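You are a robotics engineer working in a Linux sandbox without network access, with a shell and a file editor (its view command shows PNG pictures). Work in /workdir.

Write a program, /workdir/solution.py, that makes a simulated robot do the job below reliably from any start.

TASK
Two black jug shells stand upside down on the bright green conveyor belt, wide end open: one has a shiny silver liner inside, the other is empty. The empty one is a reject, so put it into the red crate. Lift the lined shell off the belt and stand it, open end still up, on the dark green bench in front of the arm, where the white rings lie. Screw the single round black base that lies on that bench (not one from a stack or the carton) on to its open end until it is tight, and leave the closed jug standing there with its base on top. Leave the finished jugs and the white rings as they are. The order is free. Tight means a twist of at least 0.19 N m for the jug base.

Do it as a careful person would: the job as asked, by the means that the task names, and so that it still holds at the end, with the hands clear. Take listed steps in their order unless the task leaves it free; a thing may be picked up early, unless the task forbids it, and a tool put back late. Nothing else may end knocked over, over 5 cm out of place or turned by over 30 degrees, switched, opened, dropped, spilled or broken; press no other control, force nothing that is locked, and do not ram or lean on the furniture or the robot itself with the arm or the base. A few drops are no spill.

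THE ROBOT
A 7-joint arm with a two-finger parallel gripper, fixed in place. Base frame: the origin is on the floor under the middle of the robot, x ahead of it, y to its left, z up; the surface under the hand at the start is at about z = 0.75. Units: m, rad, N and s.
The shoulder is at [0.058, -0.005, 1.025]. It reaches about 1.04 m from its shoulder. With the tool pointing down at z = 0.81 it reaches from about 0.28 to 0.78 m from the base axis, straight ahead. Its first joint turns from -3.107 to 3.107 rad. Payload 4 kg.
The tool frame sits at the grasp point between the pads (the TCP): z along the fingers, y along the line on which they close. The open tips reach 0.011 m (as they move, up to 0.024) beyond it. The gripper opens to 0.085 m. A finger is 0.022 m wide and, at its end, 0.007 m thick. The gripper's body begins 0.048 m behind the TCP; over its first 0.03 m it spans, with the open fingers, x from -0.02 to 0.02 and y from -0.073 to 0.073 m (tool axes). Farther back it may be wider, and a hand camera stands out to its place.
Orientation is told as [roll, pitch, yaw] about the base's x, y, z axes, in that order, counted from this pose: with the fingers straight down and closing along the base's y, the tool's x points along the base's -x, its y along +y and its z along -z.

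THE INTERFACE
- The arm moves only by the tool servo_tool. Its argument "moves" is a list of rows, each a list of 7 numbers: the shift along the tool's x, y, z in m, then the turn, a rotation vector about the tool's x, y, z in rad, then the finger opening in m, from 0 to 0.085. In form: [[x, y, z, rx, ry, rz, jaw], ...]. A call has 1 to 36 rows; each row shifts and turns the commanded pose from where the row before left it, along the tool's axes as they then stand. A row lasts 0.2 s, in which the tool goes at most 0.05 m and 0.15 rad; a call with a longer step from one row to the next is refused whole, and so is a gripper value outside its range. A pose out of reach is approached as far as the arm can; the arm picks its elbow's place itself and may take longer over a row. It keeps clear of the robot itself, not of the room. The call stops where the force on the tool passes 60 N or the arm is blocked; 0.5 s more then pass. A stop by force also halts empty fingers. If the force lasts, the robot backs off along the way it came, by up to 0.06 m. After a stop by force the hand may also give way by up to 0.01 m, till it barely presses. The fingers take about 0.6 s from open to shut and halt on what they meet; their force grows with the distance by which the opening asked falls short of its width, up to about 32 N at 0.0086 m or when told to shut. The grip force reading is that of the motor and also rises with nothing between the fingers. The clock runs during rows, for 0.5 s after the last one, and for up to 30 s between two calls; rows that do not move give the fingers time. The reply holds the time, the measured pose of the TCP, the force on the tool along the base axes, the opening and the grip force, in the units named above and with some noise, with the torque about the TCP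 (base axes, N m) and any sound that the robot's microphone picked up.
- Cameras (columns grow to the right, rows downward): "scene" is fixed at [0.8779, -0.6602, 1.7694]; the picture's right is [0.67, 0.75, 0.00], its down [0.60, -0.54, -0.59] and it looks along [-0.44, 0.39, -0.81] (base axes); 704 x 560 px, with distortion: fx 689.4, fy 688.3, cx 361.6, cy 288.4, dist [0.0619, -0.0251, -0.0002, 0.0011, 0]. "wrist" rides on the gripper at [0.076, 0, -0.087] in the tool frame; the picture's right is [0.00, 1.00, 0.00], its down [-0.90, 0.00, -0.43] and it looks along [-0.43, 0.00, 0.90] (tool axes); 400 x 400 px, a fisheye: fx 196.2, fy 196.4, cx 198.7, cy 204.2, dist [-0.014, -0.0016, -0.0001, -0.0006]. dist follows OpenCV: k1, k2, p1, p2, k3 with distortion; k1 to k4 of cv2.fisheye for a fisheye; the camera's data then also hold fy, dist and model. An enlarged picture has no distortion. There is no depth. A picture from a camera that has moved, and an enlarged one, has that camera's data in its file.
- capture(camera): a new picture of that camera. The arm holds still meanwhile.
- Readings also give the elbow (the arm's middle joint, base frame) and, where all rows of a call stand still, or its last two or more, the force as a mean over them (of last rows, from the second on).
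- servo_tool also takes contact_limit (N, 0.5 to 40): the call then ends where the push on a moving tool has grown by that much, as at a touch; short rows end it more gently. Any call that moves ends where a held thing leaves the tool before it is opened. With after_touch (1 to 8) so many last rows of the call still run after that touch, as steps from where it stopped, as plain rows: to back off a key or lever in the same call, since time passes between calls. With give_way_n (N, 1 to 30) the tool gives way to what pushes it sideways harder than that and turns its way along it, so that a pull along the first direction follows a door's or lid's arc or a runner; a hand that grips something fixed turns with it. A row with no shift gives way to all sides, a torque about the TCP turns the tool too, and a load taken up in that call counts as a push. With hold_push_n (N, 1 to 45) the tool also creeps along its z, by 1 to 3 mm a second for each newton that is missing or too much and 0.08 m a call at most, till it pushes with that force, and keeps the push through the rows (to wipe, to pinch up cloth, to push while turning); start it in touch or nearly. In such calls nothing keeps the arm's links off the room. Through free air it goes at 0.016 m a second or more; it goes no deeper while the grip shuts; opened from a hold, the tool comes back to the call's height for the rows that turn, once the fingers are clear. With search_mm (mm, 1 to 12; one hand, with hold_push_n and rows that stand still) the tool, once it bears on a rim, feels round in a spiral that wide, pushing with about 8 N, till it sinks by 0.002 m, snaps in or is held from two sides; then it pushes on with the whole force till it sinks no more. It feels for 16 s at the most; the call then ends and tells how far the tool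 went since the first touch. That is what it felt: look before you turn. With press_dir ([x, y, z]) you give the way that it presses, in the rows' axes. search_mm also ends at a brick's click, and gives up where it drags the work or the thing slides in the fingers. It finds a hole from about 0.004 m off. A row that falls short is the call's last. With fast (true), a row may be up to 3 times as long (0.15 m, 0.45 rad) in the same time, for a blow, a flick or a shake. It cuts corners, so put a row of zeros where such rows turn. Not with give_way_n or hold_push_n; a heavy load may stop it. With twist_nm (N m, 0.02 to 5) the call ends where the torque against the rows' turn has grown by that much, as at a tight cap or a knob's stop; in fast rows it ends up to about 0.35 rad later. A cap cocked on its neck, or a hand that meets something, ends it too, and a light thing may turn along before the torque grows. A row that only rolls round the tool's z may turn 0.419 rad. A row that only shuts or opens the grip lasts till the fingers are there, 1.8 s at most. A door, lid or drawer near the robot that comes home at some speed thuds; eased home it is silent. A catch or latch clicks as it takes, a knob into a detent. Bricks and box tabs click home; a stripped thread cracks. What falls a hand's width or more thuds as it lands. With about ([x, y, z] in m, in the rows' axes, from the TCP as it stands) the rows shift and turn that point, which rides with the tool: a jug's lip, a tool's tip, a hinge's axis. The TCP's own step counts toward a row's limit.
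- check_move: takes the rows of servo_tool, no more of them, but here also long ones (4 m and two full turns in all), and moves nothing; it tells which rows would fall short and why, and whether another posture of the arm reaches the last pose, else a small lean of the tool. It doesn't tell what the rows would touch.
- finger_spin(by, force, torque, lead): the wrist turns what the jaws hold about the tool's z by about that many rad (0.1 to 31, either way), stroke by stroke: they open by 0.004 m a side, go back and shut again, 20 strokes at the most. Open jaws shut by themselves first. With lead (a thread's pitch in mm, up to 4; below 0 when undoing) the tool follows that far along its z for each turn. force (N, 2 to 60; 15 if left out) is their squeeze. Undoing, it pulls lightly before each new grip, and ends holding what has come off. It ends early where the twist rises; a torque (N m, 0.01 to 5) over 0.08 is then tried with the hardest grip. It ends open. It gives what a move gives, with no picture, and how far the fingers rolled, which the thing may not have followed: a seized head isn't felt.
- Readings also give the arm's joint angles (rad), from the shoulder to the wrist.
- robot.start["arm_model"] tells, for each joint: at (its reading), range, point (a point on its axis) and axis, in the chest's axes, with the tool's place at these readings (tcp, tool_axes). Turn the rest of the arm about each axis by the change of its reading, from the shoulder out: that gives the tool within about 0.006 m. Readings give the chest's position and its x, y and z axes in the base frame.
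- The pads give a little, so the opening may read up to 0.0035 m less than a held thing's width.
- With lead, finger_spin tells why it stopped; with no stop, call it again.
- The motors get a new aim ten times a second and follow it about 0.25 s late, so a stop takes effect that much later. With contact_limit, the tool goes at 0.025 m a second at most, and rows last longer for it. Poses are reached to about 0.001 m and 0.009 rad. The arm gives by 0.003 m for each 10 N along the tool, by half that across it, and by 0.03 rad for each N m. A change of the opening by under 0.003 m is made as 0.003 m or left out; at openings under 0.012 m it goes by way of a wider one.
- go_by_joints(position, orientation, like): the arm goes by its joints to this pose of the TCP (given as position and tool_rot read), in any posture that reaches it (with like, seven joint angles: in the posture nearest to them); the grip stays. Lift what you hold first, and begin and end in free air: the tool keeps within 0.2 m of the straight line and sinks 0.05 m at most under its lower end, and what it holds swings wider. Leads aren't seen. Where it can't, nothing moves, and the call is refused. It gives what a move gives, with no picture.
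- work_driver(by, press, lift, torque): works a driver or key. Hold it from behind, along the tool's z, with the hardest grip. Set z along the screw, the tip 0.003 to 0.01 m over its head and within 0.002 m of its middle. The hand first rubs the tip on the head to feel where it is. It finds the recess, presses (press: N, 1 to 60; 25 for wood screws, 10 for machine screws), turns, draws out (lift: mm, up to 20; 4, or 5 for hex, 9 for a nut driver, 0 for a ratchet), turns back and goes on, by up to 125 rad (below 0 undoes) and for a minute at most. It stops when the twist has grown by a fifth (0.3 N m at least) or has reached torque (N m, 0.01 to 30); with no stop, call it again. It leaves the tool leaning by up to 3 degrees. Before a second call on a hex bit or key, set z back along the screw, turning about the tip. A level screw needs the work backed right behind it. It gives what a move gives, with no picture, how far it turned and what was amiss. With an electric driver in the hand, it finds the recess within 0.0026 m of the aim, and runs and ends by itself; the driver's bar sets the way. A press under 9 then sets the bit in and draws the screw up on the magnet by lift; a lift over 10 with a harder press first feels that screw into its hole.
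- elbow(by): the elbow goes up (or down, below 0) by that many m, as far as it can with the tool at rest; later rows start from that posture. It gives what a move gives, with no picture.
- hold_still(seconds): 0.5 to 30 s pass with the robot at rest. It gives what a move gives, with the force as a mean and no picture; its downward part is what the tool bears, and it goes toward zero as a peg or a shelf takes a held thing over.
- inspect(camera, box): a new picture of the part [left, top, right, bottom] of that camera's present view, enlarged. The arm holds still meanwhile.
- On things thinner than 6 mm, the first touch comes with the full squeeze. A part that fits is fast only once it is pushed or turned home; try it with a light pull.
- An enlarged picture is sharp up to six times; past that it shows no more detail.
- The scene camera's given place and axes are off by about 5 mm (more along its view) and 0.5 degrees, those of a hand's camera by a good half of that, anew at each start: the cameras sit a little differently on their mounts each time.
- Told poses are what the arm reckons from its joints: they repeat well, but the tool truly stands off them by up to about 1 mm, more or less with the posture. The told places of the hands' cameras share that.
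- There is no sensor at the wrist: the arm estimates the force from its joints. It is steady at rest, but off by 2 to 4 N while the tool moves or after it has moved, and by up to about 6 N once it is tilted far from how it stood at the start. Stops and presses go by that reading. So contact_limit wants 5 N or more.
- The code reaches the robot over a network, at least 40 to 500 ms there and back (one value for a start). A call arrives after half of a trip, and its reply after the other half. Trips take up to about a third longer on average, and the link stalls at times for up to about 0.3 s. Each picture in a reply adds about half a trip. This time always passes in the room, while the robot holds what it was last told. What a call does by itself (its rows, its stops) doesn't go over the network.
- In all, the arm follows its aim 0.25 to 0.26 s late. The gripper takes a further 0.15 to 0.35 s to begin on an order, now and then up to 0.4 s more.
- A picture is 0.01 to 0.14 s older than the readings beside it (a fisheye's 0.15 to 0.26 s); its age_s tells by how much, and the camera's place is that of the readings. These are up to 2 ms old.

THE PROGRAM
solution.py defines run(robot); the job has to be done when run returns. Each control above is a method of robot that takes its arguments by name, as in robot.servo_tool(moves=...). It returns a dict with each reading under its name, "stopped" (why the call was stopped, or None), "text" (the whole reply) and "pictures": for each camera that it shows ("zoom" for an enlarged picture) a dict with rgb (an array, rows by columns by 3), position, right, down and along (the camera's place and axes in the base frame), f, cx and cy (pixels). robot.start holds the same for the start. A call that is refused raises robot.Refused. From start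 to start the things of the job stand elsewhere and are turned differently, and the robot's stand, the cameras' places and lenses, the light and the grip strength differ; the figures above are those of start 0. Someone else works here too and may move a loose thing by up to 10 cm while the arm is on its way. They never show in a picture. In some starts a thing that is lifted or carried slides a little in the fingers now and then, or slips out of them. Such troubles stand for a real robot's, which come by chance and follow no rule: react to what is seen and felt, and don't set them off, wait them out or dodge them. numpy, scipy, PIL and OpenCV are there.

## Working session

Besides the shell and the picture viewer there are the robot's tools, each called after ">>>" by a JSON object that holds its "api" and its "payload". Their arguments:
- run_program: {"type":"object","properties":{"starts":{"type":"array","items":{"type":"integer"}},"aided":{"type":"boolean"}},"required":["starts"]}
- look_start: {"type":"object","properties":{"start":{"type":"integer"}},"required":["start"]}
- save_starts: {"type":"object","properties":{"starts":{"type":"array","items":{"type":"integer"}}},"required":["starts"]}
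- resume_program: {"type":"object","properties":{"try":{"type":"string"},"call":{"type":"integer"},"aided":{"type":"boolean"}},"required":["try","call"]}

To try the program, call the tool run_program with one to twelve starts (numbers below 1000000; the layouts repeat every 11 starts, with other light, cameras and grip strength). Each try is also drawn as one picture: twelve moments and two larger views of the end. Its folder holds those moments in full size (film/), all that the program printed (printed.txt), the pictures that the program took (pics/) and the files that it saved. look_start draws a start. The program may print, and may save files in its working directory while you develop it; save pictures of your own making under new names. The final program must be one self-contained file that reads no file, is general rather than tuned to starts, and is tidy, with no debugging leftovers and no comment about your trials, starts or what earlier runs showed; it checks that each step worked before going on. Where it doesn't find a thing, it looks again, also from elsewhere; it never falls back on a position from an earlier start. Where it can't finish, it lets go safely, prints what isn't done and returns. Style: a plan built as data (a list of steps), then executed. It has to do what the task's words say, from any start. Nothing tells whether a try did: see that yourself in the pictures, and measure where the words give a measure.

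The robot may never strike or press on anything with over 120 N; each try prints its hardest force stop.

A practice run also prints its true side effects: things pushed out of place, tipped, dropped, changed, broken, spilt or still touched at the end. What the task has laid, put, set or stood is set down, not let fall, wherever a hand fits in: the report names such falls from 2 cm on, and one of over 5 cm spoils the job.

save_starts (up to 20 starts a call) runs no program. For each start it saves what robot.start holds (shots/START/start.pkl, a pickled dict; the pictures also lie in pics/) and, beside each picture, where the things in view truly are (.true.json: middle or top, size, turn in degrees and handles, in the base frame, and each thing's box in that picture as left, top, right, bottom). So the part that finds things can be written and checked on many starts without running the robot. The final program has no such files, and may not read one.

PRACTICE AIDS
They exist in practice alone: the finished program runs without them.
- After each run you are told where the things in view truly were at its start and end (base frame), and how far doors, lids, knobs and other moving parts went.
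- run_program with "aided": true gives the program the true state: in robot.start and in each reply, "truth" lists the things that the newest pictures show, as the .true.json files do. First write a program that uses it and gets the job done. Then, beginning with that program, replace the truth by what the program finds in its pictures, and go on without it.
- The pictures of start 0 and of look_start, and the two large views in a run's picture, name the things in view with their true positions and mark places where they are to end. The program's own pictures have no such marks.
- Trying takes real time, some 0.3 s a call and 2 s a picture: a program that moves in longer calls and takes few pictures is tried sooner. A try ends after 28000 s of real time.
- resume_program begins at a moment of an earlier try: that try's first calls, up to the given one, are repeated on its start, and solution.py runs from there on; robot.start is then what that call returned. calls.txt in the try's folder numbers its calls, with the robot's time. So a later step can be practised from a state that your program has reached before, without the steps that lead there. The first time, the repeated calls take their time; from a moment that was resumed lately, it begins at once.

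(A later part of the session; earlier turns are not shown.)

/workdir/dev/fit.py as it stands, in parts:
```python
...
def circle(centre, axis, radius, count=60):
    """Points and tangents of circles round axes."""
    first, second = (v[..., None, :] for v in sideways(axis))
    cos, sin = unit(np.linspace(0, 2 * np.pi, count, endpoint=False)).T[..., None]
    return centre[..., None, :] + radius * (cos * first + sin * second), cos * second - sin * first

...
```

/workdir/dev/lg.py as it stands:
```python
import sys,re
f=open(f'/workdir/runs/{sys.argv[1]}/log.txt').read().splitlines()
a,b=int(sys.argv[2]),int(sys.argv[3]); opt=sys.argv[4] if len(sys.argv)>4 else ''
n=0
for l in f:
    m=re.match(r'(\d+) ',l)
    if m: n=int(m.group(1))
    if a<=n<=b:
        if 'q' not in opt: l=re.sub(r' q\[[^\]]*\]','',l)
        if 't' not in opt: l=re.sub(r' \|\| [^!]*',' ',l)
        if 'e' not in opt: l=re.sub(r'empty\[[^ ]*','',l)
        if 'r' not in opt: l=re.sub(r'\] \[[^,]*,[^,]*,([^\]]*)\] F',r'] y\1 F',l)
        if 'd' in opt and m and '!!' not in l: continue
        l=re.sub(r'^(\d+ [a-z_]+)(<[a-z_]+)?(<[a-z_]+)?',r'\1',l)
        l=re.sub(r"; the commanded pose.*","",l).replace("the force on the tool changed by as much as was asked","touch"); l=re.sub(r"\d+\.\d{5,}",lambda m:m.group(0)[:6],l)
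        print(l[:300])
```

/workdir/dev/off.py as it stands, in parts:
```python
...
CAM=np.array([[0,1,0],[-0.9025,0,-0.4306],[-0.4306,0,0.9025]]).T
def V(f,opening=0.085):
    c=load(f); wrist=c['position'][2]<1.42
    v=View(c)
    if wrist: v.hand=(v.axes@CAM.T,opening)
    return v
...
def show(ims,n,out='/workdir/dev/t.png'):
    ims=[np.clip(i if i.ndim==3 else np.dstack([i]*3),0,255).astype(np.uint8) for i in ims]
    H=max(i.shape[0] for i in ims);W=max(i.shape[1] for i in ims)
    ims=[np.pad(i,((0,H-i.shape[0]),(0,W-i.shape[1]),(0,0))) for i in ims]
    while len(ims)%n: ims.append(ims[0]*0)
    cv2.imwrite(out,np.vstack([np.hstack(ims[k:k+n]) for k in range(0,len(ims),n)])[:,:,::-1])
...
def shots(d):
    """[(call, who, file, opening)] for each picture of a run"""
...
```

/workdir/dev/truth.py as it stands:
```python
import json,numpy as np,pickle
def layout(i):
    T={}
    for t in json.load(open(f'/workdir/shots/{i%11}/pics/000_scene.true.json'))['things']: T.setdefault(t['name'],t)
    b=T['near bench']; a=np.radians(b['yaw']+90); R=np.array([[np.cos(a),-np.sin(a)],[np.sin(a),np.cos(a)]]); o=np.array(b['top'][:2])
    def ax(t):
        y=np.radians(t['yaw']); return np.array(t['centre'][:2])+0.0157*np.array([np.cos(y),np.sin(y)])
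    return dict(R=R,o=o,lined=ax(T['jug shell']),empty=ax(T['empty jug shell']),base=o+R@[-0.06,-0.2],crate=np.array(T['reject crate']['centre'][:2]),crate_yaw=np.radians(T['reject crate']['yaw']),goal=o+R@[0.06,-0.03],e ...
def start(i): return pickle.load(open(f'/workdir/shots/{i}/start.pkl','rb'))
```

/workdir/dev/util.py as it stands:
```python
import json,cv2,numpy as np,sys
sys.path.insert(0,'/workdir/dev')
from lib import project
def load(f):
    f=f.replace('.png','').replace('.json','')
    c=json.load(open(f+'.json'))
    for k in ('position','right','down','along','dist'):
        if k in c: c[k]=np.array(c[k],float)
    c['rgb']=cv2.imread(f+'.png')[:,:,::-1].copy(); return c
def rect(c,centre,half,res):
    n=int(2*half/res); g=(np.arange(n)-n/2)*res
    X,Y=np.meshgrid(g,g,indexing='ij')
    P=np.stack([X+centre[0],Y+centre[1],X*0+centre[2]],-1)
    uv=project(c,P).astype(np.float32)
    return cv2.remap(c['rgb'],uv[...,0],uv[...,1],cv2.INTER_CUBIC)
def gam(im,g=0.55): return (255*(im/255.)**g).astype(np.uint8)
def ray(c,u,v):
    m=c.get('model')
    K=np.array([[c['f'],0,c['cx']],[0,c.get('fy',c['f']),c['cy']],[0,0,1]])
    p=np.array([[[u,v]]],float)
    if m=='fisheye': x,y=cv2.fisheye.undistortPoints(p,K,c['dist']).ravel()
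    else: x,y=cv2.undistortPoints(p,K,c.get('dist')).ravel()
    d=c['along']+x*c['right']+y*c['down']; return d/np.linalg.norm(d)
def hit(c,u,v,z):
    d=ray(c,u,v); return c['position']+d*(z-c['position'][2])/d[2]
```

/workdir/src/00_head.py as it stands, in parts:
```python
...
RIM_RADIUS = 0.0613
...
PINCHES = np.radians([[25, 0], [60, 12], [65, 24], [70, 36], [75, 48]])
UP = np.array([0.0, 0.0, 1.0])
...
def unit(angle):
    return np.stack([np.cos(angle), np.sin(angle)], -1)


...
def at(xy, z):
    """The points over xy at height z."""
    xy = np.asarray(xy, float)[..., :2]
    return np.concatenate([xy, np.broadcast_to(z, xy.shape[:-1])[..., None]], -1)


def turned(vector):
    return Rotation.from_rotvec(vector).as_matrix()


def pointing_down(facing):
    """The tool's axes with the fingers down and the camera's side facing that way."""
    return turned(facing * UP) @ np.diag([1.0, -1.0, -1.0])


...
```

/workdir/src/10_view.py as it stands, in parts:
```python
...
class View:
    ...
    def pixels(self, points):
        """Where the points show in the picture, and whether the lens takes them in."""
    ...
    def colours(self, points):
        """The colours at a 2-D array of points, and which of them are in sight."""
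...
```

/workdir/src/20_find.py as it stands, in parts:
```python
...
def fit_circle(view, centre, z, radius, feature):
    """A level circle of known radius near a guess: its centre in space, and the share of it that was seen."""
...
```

```bash
cd /workdir && cat src/10_view.py src/20_find.py src/25_fit.py
```

```text
# ---------------------------------------------------------------- pictures

class View:
    """A picture with its camera, read at points of the room."""

    def __init__(self, picture, hand=None, shift=0.0):
        self.camera = picture
        self.rgb = np.asarray(picture["rgb"], np.float32)
        self.eye = np.asarray(picture["position"], float) + shift
        self.axes = np.array([picture["right"], picture["down"], picture["along"]], float).T
        self.hand = hand

    def pixels(self, points):
        """Where the points show in the picture, and whether the lens takes them in."""
        camera = self.camera
        x, y, z = np.moveaxis((points - self.eye) @ self.axes, -1, 0)
        out = np.hypot(x, y) + 1e-9
        angle, k = np.arctan2(out, z), camera.get("dist")
        if camera.get("model") == "fisheye":
            scale = angle * np.polyval([*k[3::-1], 1], angle ** 2) / out
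            x, y = x * scale, y * scale
        else:
            scale = np.tan(np.minimum(angle, 1.1)) / out
            x, y = x * scale, y * scale
            if k is not None:
                r2 = np.minimum(x * x + y * y, 1.0)
                bend = 1 + k[0] * r2 + k[1] * r2 ** 2 + k[4] * r2 ** 3
                x, y = (x * bend + 2 * k[2] * x * y + k[3] * (r2 + 2 * x * x),
                        y * bend + 2 * k[3] * x * y + k[2] * (r2 + 2 * y * y))
        u = camera["f"] * x + camera["cx"]
        v = (camera.get("fy") or camera["f"]) * y + camera["cy"]
        return u, v, angle < 1.08

    def behind_hand(self, points):
        """Whether the gripper stands between the wrist camera and the points."""
        if self.hand is None:
            return np.zeros(points.shape[:-1], bool)
        axes, opening = self.hand
        x, y, z = np.moveaxis((points - self.eye) @ axes, -1, 0)
        way = (CAMERA_OUT - 0.012) / np.maximum(-x, 1e-6)
        side, back = np.abs(y * way) - opening / 2, CAMERA_BACK + tip_length(opening) + 0.009 - z * way
        return (back > 0.05) | (back > 0) & (side > -0.005 - 0.55 * back) & (side < 0.012 + 0.9 * back)

    def colours(self, points):
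        """The colours at a 2-D array of points, and which of them are in sight."""
        u, v, taken = self.pixels(points)
        rows, columns = self.rgb.shape[:2]
        seen = taken & (u > 1) & (v > 1) & (u < columns - 2) & (v < rows - 2) & ~self.behind_hand(points)
        rgb = cv2.remap(self.rgb, u.astype(np.float32), v.astype(np.float32), cv2.INTER_CUBIC,
                        borderMode=cv2.BORDER_REPLICATE)
        return np.clip(rgb, 0, 255), seen

    def grain(self, points):
        """The size of a pixel on a level surface at the points."""
        ray = points - self.eye
        return norm(ray) ** 2 / np.maximum(-ray[..., 2], 1e-3) / self.camera["f"]


def grid(low, high, cell):
    """Points of the floor plan, x along the first axis."""
    return np.stack(np.meshgrid(*(np.arange(a, b + cell / 2, cell) for a, b in zip(low, high)), indexing="ij"), -1)


def grid_round(centre, half, cell):
    half = np.ceil(half / cell) * cell
    return grid(np.asarray(centre)[:2] - half, np.asarray(centre)[:2] + half, cell)


def is_green(rgb, least=0.08):
    r, g, b = np.moveaxis(rgb, -1, 0)
    return (g - 0.7 * r - 0.3 * b > least * (g + 20)) & (g > b)


def is_red(rgb):
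    r, g, b = np.moveaxis(rgb, -1, 0)
    return (r > 1.35 * g + 18) & (g - b < 0.25 * (r - g))


def is_black(rgb, limit=110):
    return (rgb.max(-1) < limit) & (np.ptp(rgb, axis=-1) < 8 + 0.2 * rgb.max(-1))


def shade(rgb):
    return np.log(rgb.mean(-1) + 12)


def slide(image, kernel):
    """The mean of the image under the kernel, at each place."""
    kernel = (kernel / np.abs(kernel).sum()).astype(np.float32)
    return cv2.filter2D(image.astype(np.float32), -1, kernel, borderType=cv2.BORDER_CONSTANT)


def edge_field(rgb, seen, blur, soft):
    """Edges as complex numbers: twice their direction, and a strength that levels off at 1."""
    field, power = 0, 0
    for layer in np.moveaxis(np.log(rgb + 12), -1, 0):
        slope = (ndimage.gaussian_filter(layer, blur, order=(1, 0))
                 + 1j * ndimage.gaussian_filter(layer, blur, order=(0, 1)))
        field, power = field + slope ** 2 / 3, power + np.abs(slope) ** 2 / 3
    return seen * field / (power + soft ** 2)


def circle_support(rgb, seen, radius, cell):
    """For each place as a centre: how much of the circle runs along edges, and how much is in sight."""
    offsets = grid_round((0, 0), radius + 3 * cell, cell)
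    band = np.exp(-0.5 * ((norm(offsets) - radius) / (0.8 * cell)) ** 2)
    field, twice = edge_field(rgb, seen, 0.8, 0.025), 2 * bearing(offsets)
    support = slide(field.real, band * np.cos(twice)) + slide(field.imag, band * np.sin(twice))
    return support * 2 / np.pi, slide(seen, band)


def ring_share(mask, seen, inner, outer, cell):
    distance = norm(grid_round((0, 0), outer, cell))
    ring = 1.0 * ((distance >= inner) & (distance <= outer))
    return slide(mask & seen, ring) / (slide(seen, ring) + 1e-3)


def peaks(score, places, least, apart):
    """The best places, each with its score, best first."""
    found, score = [], score.copy()
    while score.max() > least:
        best = np.unravel_index(score.argmax(), score.shape)
        found.append((places[best], float(score[best])))
        score[norm(places - places[best]) < apart] = -np.inf
    return found


# ---------------------------------------------------------------- finding things

def find_circles(views, places, z, radius, likeness, least):
    """Level circles at height z on which the views agree, best first."""
    cell = places[1, 0, 0] - places[0, 0, 0]
    total, weights = 0, 0
    for view in views:
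        rgb, seen = view.colours(at(places, z))
        support, in_sight = circle_support(rgb, seen, radius, cell)
        score = support / np.maximum(in_sight, 0.7) * likeness(rgb, seen, cell)
        slack = 0.006 if view.hand else 0.02
        if len(views) > 1:
            score = 0.9 * ndimage.maximum_filter(score, 2 * round(slack / cell) + 1) + 0.1 * score
        weight = np.clip(2 * in_sight - 1, 0, 1) ** 2 / np.maximum(view.grain(at(places, z)) / 0.003, 1) ** 3
        total, weights = total + weight * score, weights + weight
    return peaks(total / (weights + 0.02), places, least, 1.5 * radius)


def find_rims(views, places, z, least=0.4):
    def likeness(rgb, seen, cell):
        return ring_share(is_black(rgb), seen, 0.042, 0.056, cell)
    return find_circles(views, places, z, RIM_RADIUS, likeness, least)


def find_bases(views, places, z, least=0.4):
    def likeness(rgb, seen, cell):
        around = ring_share(is_green(rgb), seen, BASE_RADIUS + 0.008, BASE_RADIUS + 0.02, cell)
        return ring_share(is_black(rgb, 150), seen, 0, BASE_RADIUS - 0.006, cell) * np.minimum(around / 0.6, 1)
    return find_circles(views, places, z, BASE_RADIUS, likeness, least)


def rising_edge(rgb):
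    return ndimage.gaussian_filter(shade(rgb), (2.5, 1), order=(1, 0), mode=("nearest", "wrap")) / 0.006


def light_line(rgb):
    grey = np.log(rgb.min(-1) + 12)
    return -ndimage.gaussian_filter(grey, (5, 1), order=(2, 0), mode=("nearest", "wrap"), truncate=5) / 0.001


def fit_circle(view, centre, z, radius, feature):
    """A level circle of known radius near a guess: its centre in space, and the share of it that was seen."""
    angles = np.linspace(0, 2 * np.pi, 180, endpoint=False)
    rays, basis = np.arange(len(angles)), np.column_stack([unit(angles), np.ones(len(angles))])
    offsets = np.arange(-0.016, 0.016, 0.0002)
    circle = np.array([*centre[:2], radius])
    for span in (0.005, 0.001):
        points = circle[:2] + (circle[2] + offsets)[:, None, None] * unit(angles)
        rgb, seen = view.colours(at(points, z))
        response = feature(rgb) * ndimage.minimum_filter(seen, (15, 1))
        ticks = np.arange(-span, span + 1e-6, 0.0005)
        shifts = np.stack(np.meshgrid(ticks, ticks, ticks), -1).reshape(-1, 3)
        index = np.round((shifts @ basis.T - offsets[0]) / 0.0002).astype(int)
        shift = shifts[np.log1p(np.maximum(response, 0))[index, rays].sum(1).argmax()]
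        near = np.maximum(response, 0) * (np.abs(offsets[:, None] - basis @ shift) < 0.0012)
        found = near.max(0) > 1
        if found.sum() < 20:
            return at(centre, z), 0.0
        reach = (offsets @ near[:, found] ** 4) / (near[:, found] ** 4).sum(0)
        fit = optimize.least_squares(lambda s: (basis[found] @ s - reach) / 0.0003, shift, loss="cauchy")
        circle += fit.x
    middle = view.eye + (at(circle, z) - view.eye) * radius / circle[2]
    return middle, float(np.sum(np.abs(fit.fun) < 2) / len(angles))


def liner_shine(views, centre):
    """How much of the place where a liner's top would be is bright, seen from the side."""
    places = grid_round(centre, 0.015, 0.002)
    shares = []
    for view in views:
        rgb, seen = view.colours(at(places, centre[2] - 0.015))
        ray = centre - view.eye
        if seen.mean() > 0.8 and 0.35 < norm(ray[:2]) / -ray[2] < 2:
            shares.append(np.mean(rgb.min(-1)[seen] > 100))
    return float(np.mean(shares)) if shares else None


def handle_direction(views, rim):
    """Which way the handle points from the axis of a standing shell."""
    angles = np.linspace(-np.pi, np.pi, 180, endpoint=False)
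    foot = rim[2] - SHELL_HEIGHT
    points = at(rim[:2] + HANDLE_PROFILE[:, :1, None] * unit(angles), foot + HANDLE_PROFILE[:, 1:])
    score = np.zeros(len(angles))
    for view in views:
        rgb, seen = view.colours(points)
        ray = points - view.eye
        for radius, height in SHELL_PROFILE:
            crossing = view.eye + ray * ((foot + height - view.eye[2]) / ray[..., 2:])
            seen &= norm(crossing[..., :2] - rim[:2]) > radius + 0.006
        light = np.log(rgb[..., 1] + 12)
        beside = np.minimum(np.roll(light, 8, 1), np.roll(light, -8, 1))
        score += (seen * (np.clip(beside - light, 0, 0.6) - 0.2)).sum(0)
    return angles[ndimage.gaussian_filter1d(score, 1.5, mode="wrap").argmax()]


def outline_contrast(view, foot, profile):
    """How clearly the flanks of a dark round thing with this profile show where expected; the fainter one counts."""
    ray = foot[:2] - view.eye[:2]
    contrasts = []
    for side in (-1, 1):
        outward = unit(bearing(ray) + side * np.arccos(-profile[:, 0] / norm(ray)))
        radii = profile[:, :1] + np.array([-0.012, 0.012])[:, None, None]
        rgb, seen = view.colours(at(foot[:2] + radii * outward, foot[2] + profile[:, 1]))
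        steps = np.diff(shade(rgb), axis=0)[0, seen.all(0)]
        if len(steps):
            contrasts.append(np.percentile(steps, 70))
    DBG("outline", np.array(contrasts))
    return min(contrasts, default=0.0)


def find_crate(views, places):
    """The middle of the crate and the direction of its length, or None."""
    cell = places[1, 0, 0] - places[0, 0, 0]
    votes, counts = 0, 0
    for view in views:
        rgb, seen = view.colours(at(places, BENCH_Z + CRATE_HEIGHT))
        weight = (1.0 if view.hand else 0.3) * (seen & (np.ptp(rgb, axis=-1) > 6 + 0.15 * rgb.max(-1)))
        votes, counts = votes + weight * (2.0 * is_red(rgb) - 1), counts + weight
    red = votes / (counts + 0.05)
    offsets = grid_round((0, 0), norm(CRATE_HALF) + 0.04, cell)
    best = (0.3, None)
    for turn in np.radians(np.arange(0, 180, 3)):
        outside = (np.abs(offsets @ unit(turn + np.array([0, np.pi / 2])).T) - CRATE_HALF).max(-1)
        score = slide(red, -np.tanh(outside / cell) * np.exp(-(outside / 0.025) ** 2) + 0.1 * (outside < 0))
        if score.max() > best[0]:
            best = (score.max(), (places[np.unravel_index(score.argmax(), score.shape)], turn))
    DBG("crate", best)
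    return best[1]


def bench_room(view, places, base):
    """For each place on the bench that the base lies on, the distance to the nearest other thing or edge."""
    rgb, seen = view.colours(at(places, BENCH_Z))
    rgb, from_base = cv2.GaussianBlur(rgb, (0, 0), 1), norm(places - base[:2])
    bare = seen & is_green(rgb, 0.045) & (ndimage.white_tophat(rgb[..., 0], 11) < 55)
    patches, _ = ndimage.label(ndimage.binary_opening(bare | (from_base < BASE_RADIUS + 0.015), iterations=2))
    rest, _ = ndimage.label(patches != patches.flat[from_base.argmin()])
    cell = places[1, 0, 0] - places[0, 0, 0]
    specks = np.bincount(rest.ravel()) * cell ** 2 < 0.025 ** 2
    return ndimage.distance_transform_edt((rest == 0) | specks[rest]) * cell


def bench_edge(places, room, hub):
    """The bench's edge on the arm's side: its point nearest to the arm, and the direction on to the bench."""
    border = places[(room > 0) & ~ndimage.binary_erosion(room > 0)] - hub
    angles, distances = np.radians(np.arange(-90, 90, 0.25)), np.arange(0.05, 0.35, 0.001)
    votes = np.array([np.histogram(border @ unit(angle), distances)[0] for angle in angles], float)
    best = np.unravel_index(ndimage.gaussian_filter1d(votes, 2).argmax(), votes.shape)
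    return hub + distances[best[1]] * unit(angles[best[0]]), unit(angles[best[0]])


# ---------------------------------------------------------------- measuring the base

def spokes(first, second, angles):
    """Unit vectors at angles from first towards second, and their tangents."""
    cos, sin, first, second = np.cos(angles)[..., None], np.sin(angles)[..., None], first[:, None], second[:, None]
    return cos * first + sin * second, cos * second - sin * first


class Edges:
    """The blurred edges of a view, read along curves near a point of the room."""

    def __init__(self, view, near, blur):
        self.view = view
        scale = view.camera["f"] / norm(near - view.eye)
        sharp = max(0.0005 * scale, 0.8)
        field = edge_field(view.rgb, True, sharp, 0.015 / sharp)
        field = np.dstack([field.real, field.imag]).astype(np.float32)
        self.field = cv2.GaussianBlur(field, (0, 0), blur * scale) * np.hypot(1, 0.6 * blur * scale / sharp)

    def along(self, points, tangents):
        u, v, taken = self.view.pixels(points)
        next_u, next_v, _ = self.view.pixels(points + 0.001 * tangents)
        field = cv2.remap(self.field, u.astype(np.float32), v.astype(np.float32), cv2.INTER_LINEAR)
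        match = -(field * unit(2 * np.arctan2(next_u - u, next_v - v))).sum(-1)
        return match * (taken & ~self.view.behind_hand(points))


def best_values(score, guess, spans):
    """The values within spans of a guess that score best, and their score."""
    fit = optimize.differential_evolution(lambda values: -score(values.T), np.c_[guess - spans, guess + spans],
                                          strategy="randtobest1bin", recombination=0.9, popsize=30, maxiter=70,
                                          tol=0.001, seed=0, polish=False, vectorized=True, updating="deferred")
    return fit.x, -fit.fun


def base_axes(values):
    """The axes of a base from its two tilts and its turn: x across the hexagon's flats, z out of its top."""
    return turned(at(values[..., 3:5], 0.0)) @ turned(values[..., 5:] * UP)


def base_curves(values):
    """Points and tangents of the flange, the recess and the hexagon, for rows of place, tilts and turn."""
    centre, (x, y, z) = values[:, None, :3], np.moveaxis(base_axes(values), -1, 0)
    out, around = spokes(x, y, np.linspace(0, 2 * np.pi, 48, endpoint=False))
    flat, side = spokes(x, y, np.repeat(np.arange(6), 5) * np.pi / 3)
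    hexagon = HEXAGON_WIDTH * (flat / 2 + np.tile(np.linspace(-0.22, 0.22, 5), 6)[:, None] * side)
    return [(centre + BASE_RADIUS * out - 0.001 * z[:, None], around), (centre + RECESS_RADIUS * out, around),
            (centre + hexagon + 0.001 * z[:, None], side)]


def fit_base(views, guess, span):
    """The middle of a base within span of a guess, its axes, and how clearly its hexagon shows."""
    values = np.array([*guess, 0.0, 0.0, 0.0])
    stages = [(0.003, 2, [span, span, 0.025, 0.55, 0.55, 0.01]),
              (0.0008, 2, [0.006, 0.006, 0.008, 0.15, 0.15, 0.01]),
              (0.0005, 3, [0.002, 0.002, 0.003, 0.04, 0.04, 0.6])]
    for blur, count, spans in stages:
        edges = [Edges(view, guess, blur) for view in views]

        def supports(rows):
            return np.mean([[e.along(*curve).mean(-1) for e in edges] for curve in base_curves(rows)[:count]], 1)

        values, _ = best_values(lambda rows: supports(rows).mean(0), values, np.array(spans))
    return values[:3], base_axes(values), float(supports(values[None]).min())
```

```bash
cd /workdir && cat dev/res.py; echo ------; cat dev/x.py; echo -----; cat dev/mk.sh dev/final.sh; echo ----; cat dev/lt.sh; cat dev/sm.py; cat dev/off.py; ls dev runs | head -100; df -h /workdir | tail -1
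```

```text
def resumed(robot, jaw, shift):
    r = robot.hold_still(seconds=0.5); r['arm_model'] = {'point': [[0.06, 0.0, 0]]}; robot.start = r
    job = Job(robot); job.arm.jaw = jaw; job.camera_shift = np.array(shift)
    return job, job.arm
def setup(job, base0, lined0, lined, base):
    job.first_places = {BASE: at(base0, 0.761), LINED: at(lined0, 0.943), EMPTY: at(lined0, 0.943)}
    job.places = {BASE: at(base, 0.761), LINED: at(lined, 0.94)}
def step_of(action, tries=None):
    s = [s for s in PLAN if s.action is action][0]
    return s._replace(tries=tries or s.tries)
------

def run(robot):
    job, arm = resumed(robot, 0.085, [-0.0026, 0.0002, 0.0004])
    neck = np.array([0.5665, -0.4445, 0.8]); d = unit(np.radians(-45))
    a = at(d * np.cos(0.14), np.sin(0.14)); left = np.cross(UP, at(d, 0)); up = np.cross(a, left)
    job.look()
    for roll, lean, h in [(0.55, 0.0, 0.002), (0.7, 0.0, 0.002), (0.55, 0.25, 0.002), (0.4, 0.0, -0.002), (0.55, -0.14, 0.008)]:
        top = np.cos(roll) * up - np.sin(roll) * left
        axes = np.column_stack([a, np.cross(-top, a), -top]) @ turned([0, lean, 0])
        z = axes[:, 2]
        grip = neck + h * a
        try:
            arm.swing(grip - 0.06 * z, axes, 0.85)
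        except Trouble as e:
            print(roll, lean, e); continue
        t = arm.feel(grip, axes, step=0.003)
        off = (arm.place - grip) @ axes
        arm.set_jaw(0.0); arm.servo([np.zeros(6)] * 2)
        o = arm.opening
        print(roll, lean, h, t, np.round(off, 4), o, [(x['centre'], x['yaw'], x['tilt']) for x in arm.reading['truth'] if x['name'].startswith('empty')])
        arm.set_jaw(0.085)
        arm.move(grip - 0.06 * z, axes, step=0.01)
-----
#!/bin/bash
cd /workdir && cat src/*.py "$@" dev/log.py > solution.py && python -m py_compile solution.py && rm -rf __pycache__
#!/bin/bash
cd /workdir && cat src/*.py | grep -v '^ *DBG(' > solution.py
python - <<'P'
import ast,re,builtins
s=open('/workdir/solution.py').read(); t=ast.parse(s)
names=[n.name for n in ast.walk(t) if isinstance(n,(ast.FunctionDef,ast.ClassDef))]+[x.id for n in t.body if isinstance(n,ast.Assign) for x in ast.walk(n.targets[0]) if isinstance(x,ast.Name)]
print('unused',[n for n in names if len(re.findall(r'\b'+n+r'\b',s))<2])
stored={n.id for n in ast.walk(t) if isinstance(n,ast.Name) and isinstance(n.ctx,ast.Store)}|{a.arg for a in ast.walk(t) if isinstance(a,ast.arg)}|set(names)|{a.asname or a.name for a in ast.walk(t) if isinstance(a,ast.alias)}|set(dir(builtins))
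print('undefined',{n.id for n in ast.walk(t) if isinstance(n,ast.Name)}-stored)
for f in ast.walk(t):
    if isinstance(f,ast.FunctionDef):
        st={n.id for n in ast.walk(f) if isinstance(n,ast.Name) and isinstance(n.ctx,ast.Store)}|{a.arg for a in f.args.args}; ld={n.id for n in ast.walk(f) if isinstance(n,ast.Name) and isinstance(n.ctx,ast.Load)}
        if st-ld-{'_','self'}: print(f.name,'unused',st-ld-{'_','self'})
print('long',[i+1 for i,l in enumerate(s.splitlines()) if len(l)>120],'lines',len(s.splitlines()),'blank runs',len(re.findall(r'\n{4,}',s)))
P
----
#!/bin/bash
python /workdir/dev/lg.py "$@" | grep -v "capture\|hold_still\|inspect\|^# \|## pictures" | sed 's/ y[-0-9.]* F/ F/; s/Tz [-0-9.]* //; s/<<lambda>//; s/ !! stops so far[^!]*/ /'
import sys,glob,re
for d in sorted(glob.glob(f'/workdir/runs/{sys.argv[1]}_start*'),key=lambda s:int(s.split('start')[1])):
    L=open(d+'/log.txt').read().splitlines(); out=[]; n=0
    for l in L:
        m=re.match(r'(\d+) ',l)
        if m: n=m.group(1)
        if re.match(r'## ('+sys.argv[2]+')',l) or l.startswith('# '):
            l=re.sub(r"-?\d+\.\d{5,}",lambda m:m.group(0)[:6],l); l=re.sub(r'Trying to (\w+ \w+ \w+)[^:]*:',r'\1:',l)
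            out.append(f"@{n}"+l.lstrip('#').replace(', ',',')[:110])
    print(d.split('/')[-1],' '.join(out))
import sys,glob,time
sys.path.insert(0,'/workdir/dev')
from util import load,gam
from truth import layout,start
for f in sorted(glob.glob('/workdir/src/*.py')): exec(compile(open(f).read(),f,'exec'))
def DBG(*a): pass
CAM=np.array([[0,1,0],[-0.9025,0,-0.4306],[-0.4306,0,0.9025]]).T
def V(f,opening=0.085):
    c=load(f); wrist=c['position'][2]<1.42
    v=View(c)
    if wrist: v.hand=(v.axes@CAM.T,opening)
    return v
def pics(run,kind='*'): return [f for f in sorted(glob.glob(f'/workdir/runs/{run}/pics/*_{kind}.png')) if '/000_' not in f]
def show(ims,n,out='/workdir/dev/t.png'):
    ims=[np.clip(i if i.ndim==3 else np.dstack([i]*3),0,255).astype(np.uint8) for i in ims]
    H=max(i.shape[0] for i in ims);W=max(i.shape[1] for i in ims)
    ims=[np.pad(i,((0,H-i.shape[0]),(0,W-i.shape[1]),(0,0))) for i in ims]
    while len(ims)%n: ims.append(ims[0]*0)
    cv2.imwrite(out,np.vstack([np.hstack(ims[k:k+n]) for k in range(0,len(ims),n)])[:,:,::-1])
np.set_printoptions(precision=4,suppress=True,linewidth=200)
import re,os
def shots(d):
    """[(call, who, file, opening)] for each picture of a run"""
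    if not d.startswith('/'): d='/workdir/runs/'+d
    L=open(d+'/log.txt').read().splitlines(); F=[f for f in sorted(glob.glob(d+'/pics/*.png')) if '/000_' not in f]
    out=[];o=0.085
    for l in L:
        m=re.search(r' o ([-0-9.]+) ',l)
        if m and re.match(r'\d+ ',l): o=float(m.group(1))
        if re.match(r'\d+ \S+ (capture|inspect)',l): out.append([int(l.split()[0]),l.split()[1],None,o])
    F=F[len(F)-len(out):]
    for a,f in zip(out,F): a[2]=f
    return out
dev:
e1.py
e2.py
e3.py
e4.py
final.sh
fit.py
lg.py
lib.py
log.py
lt.sh
m0.png
m1.png
m1.py
mk.sh
mont.py
off.py
old
res.py
sm.py
t.png
t1.py
t2.py
t3.py
t4.py
t5.py
tile.py
truth.py
util.py
x.py

runs:
002_start2
003_start2
004_start2
005_start2
006_start2
007_start2
011_start12
011_start15
011_start20
011_start25
011_start6
011_start7
012_start2
012_start6
013_start2
014_start2
015_start0
015_start1
015_start3
015_start6
016_start0
016_start1
016_start4
016_start6
017_start6
018_start0
018_start10
018_start5
018_start6
018_start8
018_start9
019_start6
020_start100
020_start6
020_start8
020_start9
021_start101
021_start102
021_start103
021_start104
021_start105
021_start106
021_start107
021_start108
021_start109
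021_start110
021_start111
021_start112
022_start107
023_start107
024_start107
025_start107
026_start113
026_start114
026_start115
026_start116
026_start117
026_start118
026_start119
026_start120
026_start121
026_start122
026_start123
026_start124
027_start114
028_start114
029_start114
030_start101
/dev/vda        252G  3.1G   79G   4% /
```

```bash
cd /workdir && python dev/sm.py 039 'measured|loose|seated|laid' | grep start141 | tr '@' '\n' | cut -c1-170; cat dev/log.py; sed -n 283,292p src/40_job.py
```

```text
039_start141 
53 measured [0.3477,-0.401,0.7609] 1.041 0.7729 
76 laid [-0.0008,0.0007,-0.0] [0.4233,-0.2194,0.9512] 
85 measured [0.4233,-0.2193,0.9507] 0.3534 0.861 
91 seated [-0.0007,-0.0002,0.0028] 
99 measured [0.4505,-0.2062,0.9469] 3.8388 0.7718 
99 loose inf 
99 set the base: the base does not sit level in the shell 
110 measured [0.4505,-0.2062,0.9468] 4.2175 0.7744 
116 seated [0.0004,-0.0005,0.0047] 
118 seated [0.0024,0.0003,0.0056] 
120 seated [-0.0016,0.0001,0.0029] 
128 measured [0.4483,-0.2441,0.9502] 10.6445 0.7258 
128 loose inf 
128 set the base: the base does not sit level in the shell 
139 measured [0.4483,-0.2442,0.9507] 10.3608 0.6157 
146 seated [-0.0003,-0.0001,0.0011] 
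154 measured [0.4509,-0.2058,0.9445] 0.7728 0.7796 
154 loose 0.0045 
167 measured [0.4541,-0.2098,0.9414] 0.4227 0.831 
202 measured [0.4579,-0.2176,0.941] 0.32 0.883 
229 measured [0.4578,-0.2174,0.9401] 1.7823 0.8046


_run = run
class _Log:
    def __init__(s, robot):
        s._r = robot; s.Refused = robot.Refused; s.start = robot.start; s.f = open('log.txt', 'w'); s.n = 0
    def __getattr__(s, name):
        fn = getattr(s._r, name)
        def call(**k):
            import inspect as I
            st = [f.function for f in I.stack(0)[1:] if f.function not in ('run', 'call', '<module>', 'servo', 'follow', '<listcomp>','_run_code','_run_module_as_main','travel','execute','attempt')]
            st = st[:st.index('main')] if 'main' in st else st
            try: r = fn(**k)
            except Exception as e:
                s.f.write(f'REFUSED {name} {e}\n'); s.f.flush(); raise
            s.n += 1
            o = {a: (len(b) if a == 'moves' else b) for a, b in k.items() if a not in ('like', 'orientation', 'position')}
            t = f"{s.n} {'<'.join(st[:3])} {name if name != 'servo_tool' else ''}{list(o.values())}"
            if 'position' in r and name not in ('capture', 'inspect'):
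                t += f" t{r['time_s']} {r['position']} {r['tool_rot']} F{r['ft_force']} Tz {r['wrist_torque'][2]} o {r['opening']} {r['finger_force']} q{[round(q, 1) for q in r['joint angles']]}"
                T = [x for x in r.get('truth', []) if x['name'] in ("jug shell", 'jug base', 'empty jug shell') and not (x['name'] == 'jug base' and x['tilt'] == 180 and abs(x['centre'][2] - 0.761) < 0.0015)]
                if T: t += ' || ' + ' '.join(f"{x['name'][:5]}{x['centre']}{x['yaw']:.0f}/{x['tilt']}" for x in T)
            known = ('time_s', 'position', 'tool_rot', 'ft_force', 'wrist_torque', 'opening', 'finger_force', 'joint', 'elbow', 'chest', 'mean force')
            if name not in ('capture', 'inspect'):
                t += ''.join(' !! ' + l[:150] for l in r['text'].splitlines() if not l.startswith(known))
            s.f.write(t.replace(', ', ',') + '\n'); s.f.flush()
            return r
        return call
def run(robot):
    import builtins
    L = _Log(robot)
    def p(*a):
        builtins.print(*a); L.f.write('# ' + ' '.join(map(str, a)) + '\n'); L.f.flush()
    def d(*a):
        L.f.write('## ' + ' '.join(str(np.round(x, 4).tolist()) if isinstance(x, (np.ndarray, float)) else str(x) for x in a) + '\n'); L.f.flush()
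    globals()['print'] = p; globals()['DBG'] = d
    _run(L)
        raise Trouble("the fingers do not get down beside the base's screw")
    take_hold(job, BASE, pose.place, pointing_down(bearing(axes[:, 0])), (width - 0.004, width + 0.003))
    job.hold = job.hold._replace(offset=job.hold.offset * [1, 0, 1])


def release_base(job, gap):
    check_hold(job)
    job.places[BASE], job.hold = held_centre(job), None
    job.arm.set_jaw(job.arm.opening + gap)
    job.arm.ease_off()
```

```bash
cd /workdir && dev/lt.sh 039_start141 58 156 | cut -c1-190 | sed 's/ q\[.*\]//' | head -90
```

```text
58 set_jaw [2] t98.0 [0.2828,-0.3307,0.7836] F[1.4,-0.4,0.4] o 0.0308 0.1
59 ease_off [8] t100.2 [0.2827,-0.3306,0.824] F[0.6,-0.1,-0.4] o 0.0313 0.1
60 swing<home_in [12] t103.2 [0.4521,-0.2049,0.9848] F[1.2,-1.0,1.4] o 0.0852 0.1
## rim [0.4509, -0.2091] 0.6499 [0.4512, -0.2056, 0.9386] 0.5833
63 pinch_base [12] t109.0 [0.1764,-0.3312,0.9584] F[-0.6,1.1,-0.3] o 0.0485 0.1
64 pinch_base [2] t110.0 [0.1768,-0.3298,0.9003] F[0.0,1.0,-0.5] o 0.0485 0.0
## jutting [(array([ 0.2905, -0.3280]), 0.7415)] [0.2825, -0.3301, 0.761]
67 move [6] t113.3 [0.1762,-0.3296,0.7575] F[-1.2,0.1,0.0] o 0.0485 0.0
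68 feel [12,7.0] t116.3 [0.2212,-0.3296,0.7577] F[0.2,1.0,-0.9] o 0.0485 0.1
## pinch [-0.0001, 0.0005, -0.0003]
69 set_jaw [2] t118.0 [0.222,-0.3304,0.7581] F[-0.3,0.4,1.2] o 0.0156 27.4
70 pinch_base [6] t119.8 [0.2219,-0.3292,0.9001] F[-0.5,-0.6,-1.9] o 0.0156 27.8
71 lay_base_on_shell [6] t121.7 [0.2504,-0.3387,1.0227] F[-1.7,2.0,-2.6] o 0.0156 27.7
72 move [7] t123.7 [0.3712,-0.2487,1.023] F[-0.8,0.3,-1.8] o 0.0156 28.1
## outline [1.5640, 0.8806]
## outline [2.1240]
75 feel [14,7.0] t128.5 [0.3713,-0.249,0.9559] F[-0.9,1.2,-0.6] o 0.0156 28.2
76 feel [5,7.0] t130.2 [0.3701,-0.2481,0.948] F[-0.5,-0.6,5.5] o 0.0156 27.7
## laid [-0.0008, 0.0007, -0.0] [0.4233, -0.2194, 0.9512]
77 set_jaw [2] t132.2 [0.37,-0.2482,0.948] F[-0.6,0.2,0.7] o 0.0479 0.0
78 ease_off [8] t134.5 [0.3348,-0.2672,0.9462] F[-0.7,1.3,-1.5] o 0.0479 0.1
79 lay_base_on_shell [14] t138.4 [0.452,-0.206,1.0205] F[0.8,-0.8,0.0] o 0.0479 0.1
80 swing [7] t141.0 [0.4506,-0.2056,1.0125] F[1.3,-1.0,0.9] o 0.0852 0.0
83 swing [11] t145.3 [0.4512,-0.2053,1.0132] F[0.9,-0.3,1.1] o 0.0852 0.1
## measured [0.4233, -0.2193, 0.9507] 0.3534 0.861
86 move [2] t149.0 [0.4233,-0.2191,0.9825] F[-1.4,-0.4,1.7] o 0.0308 0.1
87 feel [10,7.0] t151.7 [0.4233,-0.2197,0.9733] F[-0.3,0.0,3.5] o 0.0308 0.1
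## recess 0.0 [-0.0, -0.0004, -0.0004]
88 set_jaw [2] t153.7 [0.4232,-0.2198,0.9733] F[-0.1,0.0,3.8] o 0.0272 26.9
89 centre_base [1] t154.5 [0.4242,-0.2188,0.9769] F[0.7,0.6,-0.9] o 0.0272 26.9
90 move [4] t156.0 [0.4514,-0.2066,0.9785] F[0.8,-0.9,-0.4] o 0.0272 26.7
91 feel [9,7.0] t158.1 [0.4508,-0.2062,0.9698] F[2.4,-0.1,2.4] o 0.0272 26.7 !! stopped in row 7: touch
## seated [-0.0007, -0.0002, 0.0028]
92 set_jaw [2] t159.5 [0.451,-0.2061,0.9701] F[2.0,-0.7,2.8] o 0.0304 0.1
93 ease_off [8] t161.8 [0.4504,-0.2063,1.0101] F[0.8,-0.6,0.0] o 0.0313 0.1
94 swing [7] t164.6 [0.4514,-0.2057,1.0128] F[1.5,-1.4,-0.4] o 0.0852 0.0
97 swing [11] t168.8 [0.4516,-0.2063,1.0131] F[0.6,0.7,-0.1] o 0.0852 0.1
## measured [0.4505, -0.2062, 0.9469] 3.8388 0.7718
## loose inf
103 set_jaw [2] t173.6 [0.4516,-0.2062,1.0132] F[0.5,0.6,-0.1] o 0.0852 0.1
104 ease_off [8] t175.9 [0.4515,-0.2058,1.0532] F[2.6,-1.4,-0.5] o 0.0852 0.1
105 swing [7] t178.0 [0.4517,-0.2056,1.0124] F[-0.1,-1.1,-0.8] o 0.0852 0.1
108 swing [11] t182.3 [0.4511,-0.2057,1.0129] F[-0.7,-0.9,1.6] o 0.0852 0.1
## measured [0.4505, -0.2062, 0.9468] 4.2175 0.7744
111 move [2] t186.0 [0.4513,-0.204,0.9785] F[0.8,-2.0,-0.9] o 0.0299 0.0
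112 feel [10,7.0] t188.6 [0.451,-0.2045,0.9695] F[0.3,-0.9,2.5] o 0.0299 0.1
## recess 0.0 [-0.0001, 0.0002, -0.0003]
113 set_jaw [2] t189.9 [0.4513,-0.2038,0.9696] F[0.1,-0.2,4.3] o 0.0272 27.8
114 centre_base [2] t190.9 [0.4506,-0.2069,0.9772] F[1.3,-1.4,0.2] o 0.0272 27.4
115 move [1] t191.8 [0.4512,-0.2059,0.9783] F[1.4,-1.3,0.1] o 0.0272 27.8
116 feel [9,7.0] t194.0 [0.452,-0.2061,0.972] F[0.1,0.6,0.9] o 0.0272 27.8 !! stopped in row 8: touch
## seated [0.0004, -0.0005, 0.0047]
117 move [1] t194.8 [0.4529,-0.2056,0.9778] F[0.2,-1.2,-0.9] o 0.0272 28.2
118 feel [9,7.0] t196.9 [0.454,-0.2053,0.9729] F[2.0,-1.9,-0.1] o 0.0272 27.8 !! stopped in row 7: touch
## seated [0.0024, 0.0003, 0.0056]
119 move [1] t197.7 [0.4488,-0.2055,0.9784] F[1.1,-0.8,-0.8] o 0.0272 28.3
120 feel [9,7.0] t199.8 [0.45,-0.2055,0.9702] F[-2.0,-0.8,2.3] o 0.0269 27.3 !! stopped in row 7: touch
## seated [-0.0016, 0.0001, 0.0029]
121 set_jaw [2] t201.3 [0.4496,-0.2057,0.9702] F[-1.6,0.2,2.1] o 0.0304 0.1
122 ease_off [8] t203.6 [0.4499,-0.2054,1.01] F[1.5,0.3,-0.9] o 0.0304 0.0
123 swing [7] t206.0 [0.4514,-0.2052,1.0129] F[0.2,0.1,1.5] o 0.0852 0.0
126 swing [11] t210.2 [0.4511,-0.2057,1.0127] F[-0.2,-0.1,1.5] o 0.0852 0.0
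## measured [0.4483, -0.2441, 0.9502] 10.6445 0.7258
## loose inf
132 set_jaw [2] t214.9 [0.451,-0.2057,1.0127] F[-0.2,0.0,1.6] o 0.0852 0.0
133 ease_off [8] t217.2 [0.451,-0.2058,1.0531] F[-1.3,-0.5,-0.3] o 0.0852 0.0
134 swing [7] t219.2 [0.4511,-0.2053,1.013] F[0.1,-0.7,1.0] o 0.0852 0.1
137 swing [11] t223.5 [0.4512,-0.2061,1.0129] F[0.7,-1.3,0.6] o 0.0852 0.0
## measured [0.4483, -0.2442, 0.9507] 10.3608 0.6157
140 move [2] t227.5 [0.4481,-0.2493,0.9817] F[1.0,-0.2,0.8] o 0.0304 0.1
141 move [1] t228.3 [0.4473,-0.2503,0.9816] F[1.0,-0.6,0.3] o 0.0304 0.0
142 feel [10,7.0] t230.9 [0.4477,-0.2476,0.9725] F[1.0,1.0,-0.1] o 0.0304 0.0
## recess 0.0 [-0.0001, 0.0007, -0.0008]
143 set_jaw [2] t232.4 [0.4477,-0.2476,0.9727] F[1.7,0.4,0.8] o 0.0269 27.7
144 centre_base [2] t233.4 [0.4489,-0.2439,0.9773] F[1.3,-1.4,-1.5] o 0.0269 27.7
145 move [4] t234.9 [0.4514,-0.2055,0.9781] F[1.2,0.7,-1.6] o 0.0269 27.9
146 feel [9,7.0] t237.2 [0.4511,-0.2054,0.9678] F[-1.1,0.6,-0.6] o 0.0269 27.5 !! stopped in row 8: touch
## seated [-0.0003, -0.0001, 0.0011]
147 set_jaw [2] t238.7 [0.4511,-0.2054,0.9679] F[-0.7,0.7,-0.3] o 0.0308 0.3
148 ease_off [8] t240.9 [0.4509,-0.2049,1.0081] F[0.7,0.0,0.2] o 0.0308 0.1
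149 swing [7] t243.8 [0.4514,-0.2056,1.0123] F[-0.3,0.4,-0.1] o 0.0852 0.0
152 swing [11] t247.9 [0.4519,-0.2062,1.0135] F[0.8,-1.5,0.1] o 0.0852 0.1
## measured [0.4509, -0.2058, 0.9445] 0.7728 0.7796
## loose 0.0045
155 swing<home_in [6] t252.0 [0.4504,-0.2053,0.9891] F[-0.7,-1.3,-0.1] o 0.0852 0.0
```

```bash
cd /workdir && dev/lt.sh 039_start148 150 215 | cut -c1-200 | head -60
```

```text
150 swing [7] t284.5 [0.2156,-0.3807,1.0128] F[1.4,-2.2,-2.1] o 0.0852 0.1
153 swing [11] t289.5 [0.2155,-0.3811,1.0127] F[-1.6,-0.8,0.4] o 0.0852 0.0
## measured [0.2163, -0.3885, 0.9408] 0.8009 0.8809
## sink 0.004
156 swing [22] t297.4 [0.6252,-0.3412,0.9927] F[0.5,-1.1,0.5] o 0.0244 0.1
## rim [0.76, -0.356] 0.8229 [0.7614, -0.3564, 0.9427] 0.7
159 swing [9] t302.1 [0.7134,-0.3947,0.9927] F[0.2,-3.1,-0.6] o 0.0244 0.1
162 swing [22] t309.3 [0.4107,-0.0786,1.1897] F[-1.6,-2.7,-0.6] o 0.0244 0.0
## search empty shell []
165 swing [6] t313.2 [0.4139,0.0644,1.1898] F[-1.1,-2.0,-0.6] o 0.0244 0.1
## search empty shell []
168 swing [10] t318.0 [0.3521,-0.2101,1.1898] F[-1.5,-0.1,-2.4] o 0.0244 0.1
## shine [0.7554, -0.3564, 0.943] 0.0
## search empty shell [array([ 0.7554, -0.3564])]
171 swing [13] t323.7 [0.7074,-0.3941,0.9923] F[-1.0,-2.0,-0.1] o 0.0244 0.0
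174 swing [22] t330.9 [0.4118,-0.0803,1.1908] F[0.5,-0.2,-1.0] o 0.0244 0.0
## search empty shell []
177 swing [6] t334.9 [0.4147,0.0639,1.1898] F[-1.0,-2.3,-1.7] o 0.0244 0.0
## search empty shell []
180 swing [10] t339.6 [0.3512,-0.21,1.1916] F[0.1,-2.2,-1.1] o 0.0244 0.0
## shine [0.7554, -0.3564, 0.943] 0.0
## search empty shell [array([ 0.7554, -0.3564])]
183 swing [13] t345.1 [0.7094,-0.3927,0.9945] F[-1.6,-3.2,0.1] o 0.0244 0.1
186 swing [22] t352.1 [0.4095,-0.0802,1.1889] F[-2.1,-2.5,-2.5] o 0.0244 0.0
## search empty shell []
189 swing [6] t356.1 [0.4142,0.0629,1.1904] F[0.1,-1.3,0.3] o 0.0244 0.0
## search empty shell []
192 swing [10] t360.9 [0.3525,-0.2107,1.1904] F[-1.2,0.3,-0.3] o 0.0244 0.1
## shine [0.7554, -0.3564, 0.943] 0.0
## search empty shell [array([ 0.7554, -0.3564])]
198 set_jaw [2] t366.9 [0.3528,-0.2102,1.1905] F[-1.3,1.0,-0.5] o 0.0283 0.2
199 ease_off [8] t369.3 [0.353,-0.2102,1.2308] F[-0.1,-1.0,-0.5] o 0.0283 0.0
200 swing [10] t372.1 [0.4091,0.0892,1.1894] F[1.0,-3.9,-2.1] o 0.0283 0.1
## crate floor 0.0 1.0
203 swing [24] t380.1 [0.7084,-0.3934,0.9957] F[-1.3,-1.2,0.5] o 0.0244 0.1
206 swing [22] t387.2 [0.4106,-0.0794,1.1895] F[-0.4,-0.5,-0.3] o 0.0244 0.0
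## search empty shell []
209 swing [6] t391.1 [0.4152,0.0632,1.1906] F[-0.2,-1.9,-2.0] o 0.0244 0.2
## search empty shell []
212 swing [10] t395.8 [0.3526,-0.2107,1.1897] F[0.2,-1.1,-1.8] o 0.0244 0.1
## shine [0.7554, -0.3564, 0.943] 0.0
## search empty shell [array([ 0.7554, -0.3564])]
215 swing [13] t401.4 [0.707,-0.3945,0.9925] F[-1.9,-2.2,0.0] o 0.0244 0.1
```

```bash
cd /workdir && cat > /tmp/c.py <<'P'
exec(open('/workdir/dev/off.py').read())
S=shots('039_start148')
ims=[]
for c,w,f,o in S:
    if c in (158,161,173,170):
        v=V(f,o); im=v.rgb.copy()
        g=np.array([0.7614,-0.3564,0.9427])
        P=at(g[:2]+RIM_RADIUS*unit(np.linspace(0,6.28,60))[None],g[2])
        u,vv,_=v.pixels(P); _,seen=v.colours(P)
        im=np.ascontiguousarray(gam(im.astype(np.uint8)))
        for a,b,s in zip(u[0],vv[0],seen[0]): cv2.circle(im,(int(a),int(b)),1,(255,0,0) if s else (0,0,255),-1)
        ims.append(im); print(c,seen.mean(),fit_circle(v,g,g[2],RIM_RADIUS,light_line), [fit_circle(v,g+at(0.03*unit(a),0),g[2],RIM_RADIUS,light_line)[1] for a in range(6)])
show(ims,4)
P
python /tmp/c.py
```

```text
158 0.75 (array([ 0.7605, -0.3555,  0.9411]), 0.7055555555555556) [0.14444444444444443, 0.11666666666666667, 0.17777777777777778, 0.24444444444444444, 0.18333333333333332, 0.12222222222222222]
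161 0.48333333333333334 (array([ 0.7633, -0.3567,  0.9412]), 0.4888888888888889) [0.0, 0.0, 0.0, 0.10555555555555556, 0.0, 0.1111111111111111]
170 1.0 (array([ 0.7502, -0.3542,  0.9477]), 0.6444444444444445) [0.0, 0.0, 0.0, 0.35555555555555557, 0.0, 0.0]
173 0.5166666666666667 (array([ 0.7632, -0.3567,  0.9408]), 0.5111111111111111) [0.0, 0.0, 0.07777777777777778, 0.1, 0.0, 0.0]
```

View /workdir/dev/t.png

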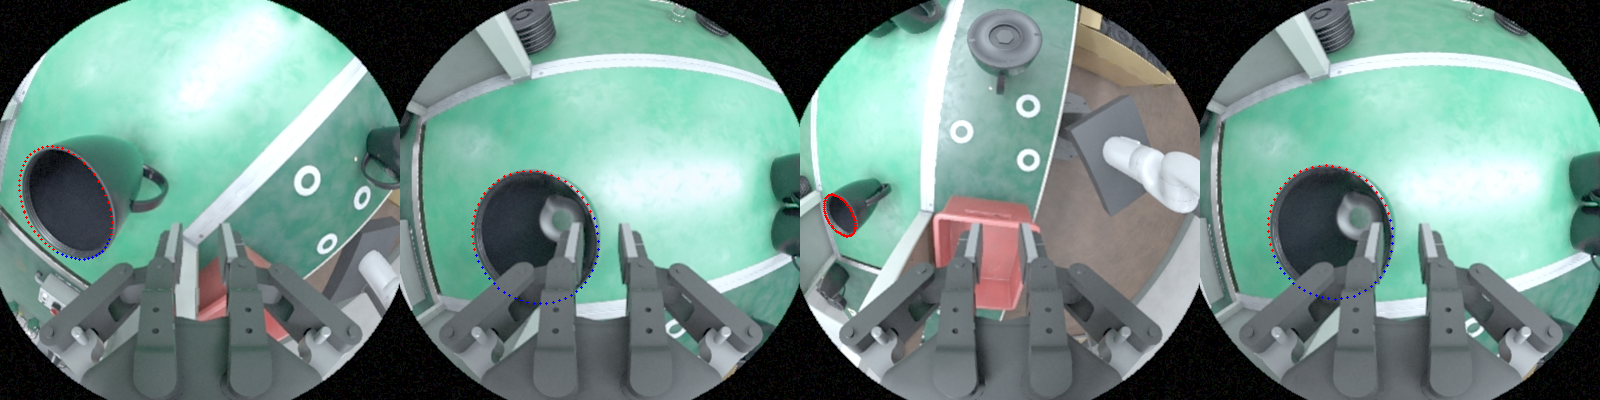

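```bash
cd /workdir && cat > /tmp/c.py <<'P'
exec(open('/workdir/dev/off.py').read())
S=shots('039_start148')
f=[s for s in S if s[0]==161][0][2]
v=V(f,0.024)
rim=np.array([0.7,0,0.943])
for around,lean in PINCHES:
    axes=pointing_down(around-np.pi/2)@turned([0,lean,0]); wall=rim+RIM_RADIUS*axes[:,1]
    out=[]
    for p in (wall+0.05*UP, wall+0.05*axes[:,2]/axes[2,2]):
        v.eye=p+axes@np.array([0.076,0,-0.087]); v.axes=axes@CAM; v.hand=(axes,0.024)
        P=at(rim[:2]+RIM_RADIUS*unit(np.linspace(0,6.28,100))[None],rim[2])
        out.append(v.colours(P)[1].mean())
    print(np.degrees(lean),out)
P
python /tmp/c.py
```

```text
0.0 [np.float64(0.63), np.float64(0.63)]
12.000000000000002 [np.float64(0.56), np.float64(0.62)]
24.000000000000004 [np.float64(0.51), np.float64(0.62)]
36.0 [np.float64(0.44), np.float64(0.64)]
48.00000000000001 [np.float64(0.37), np.float64(0.68)]
```

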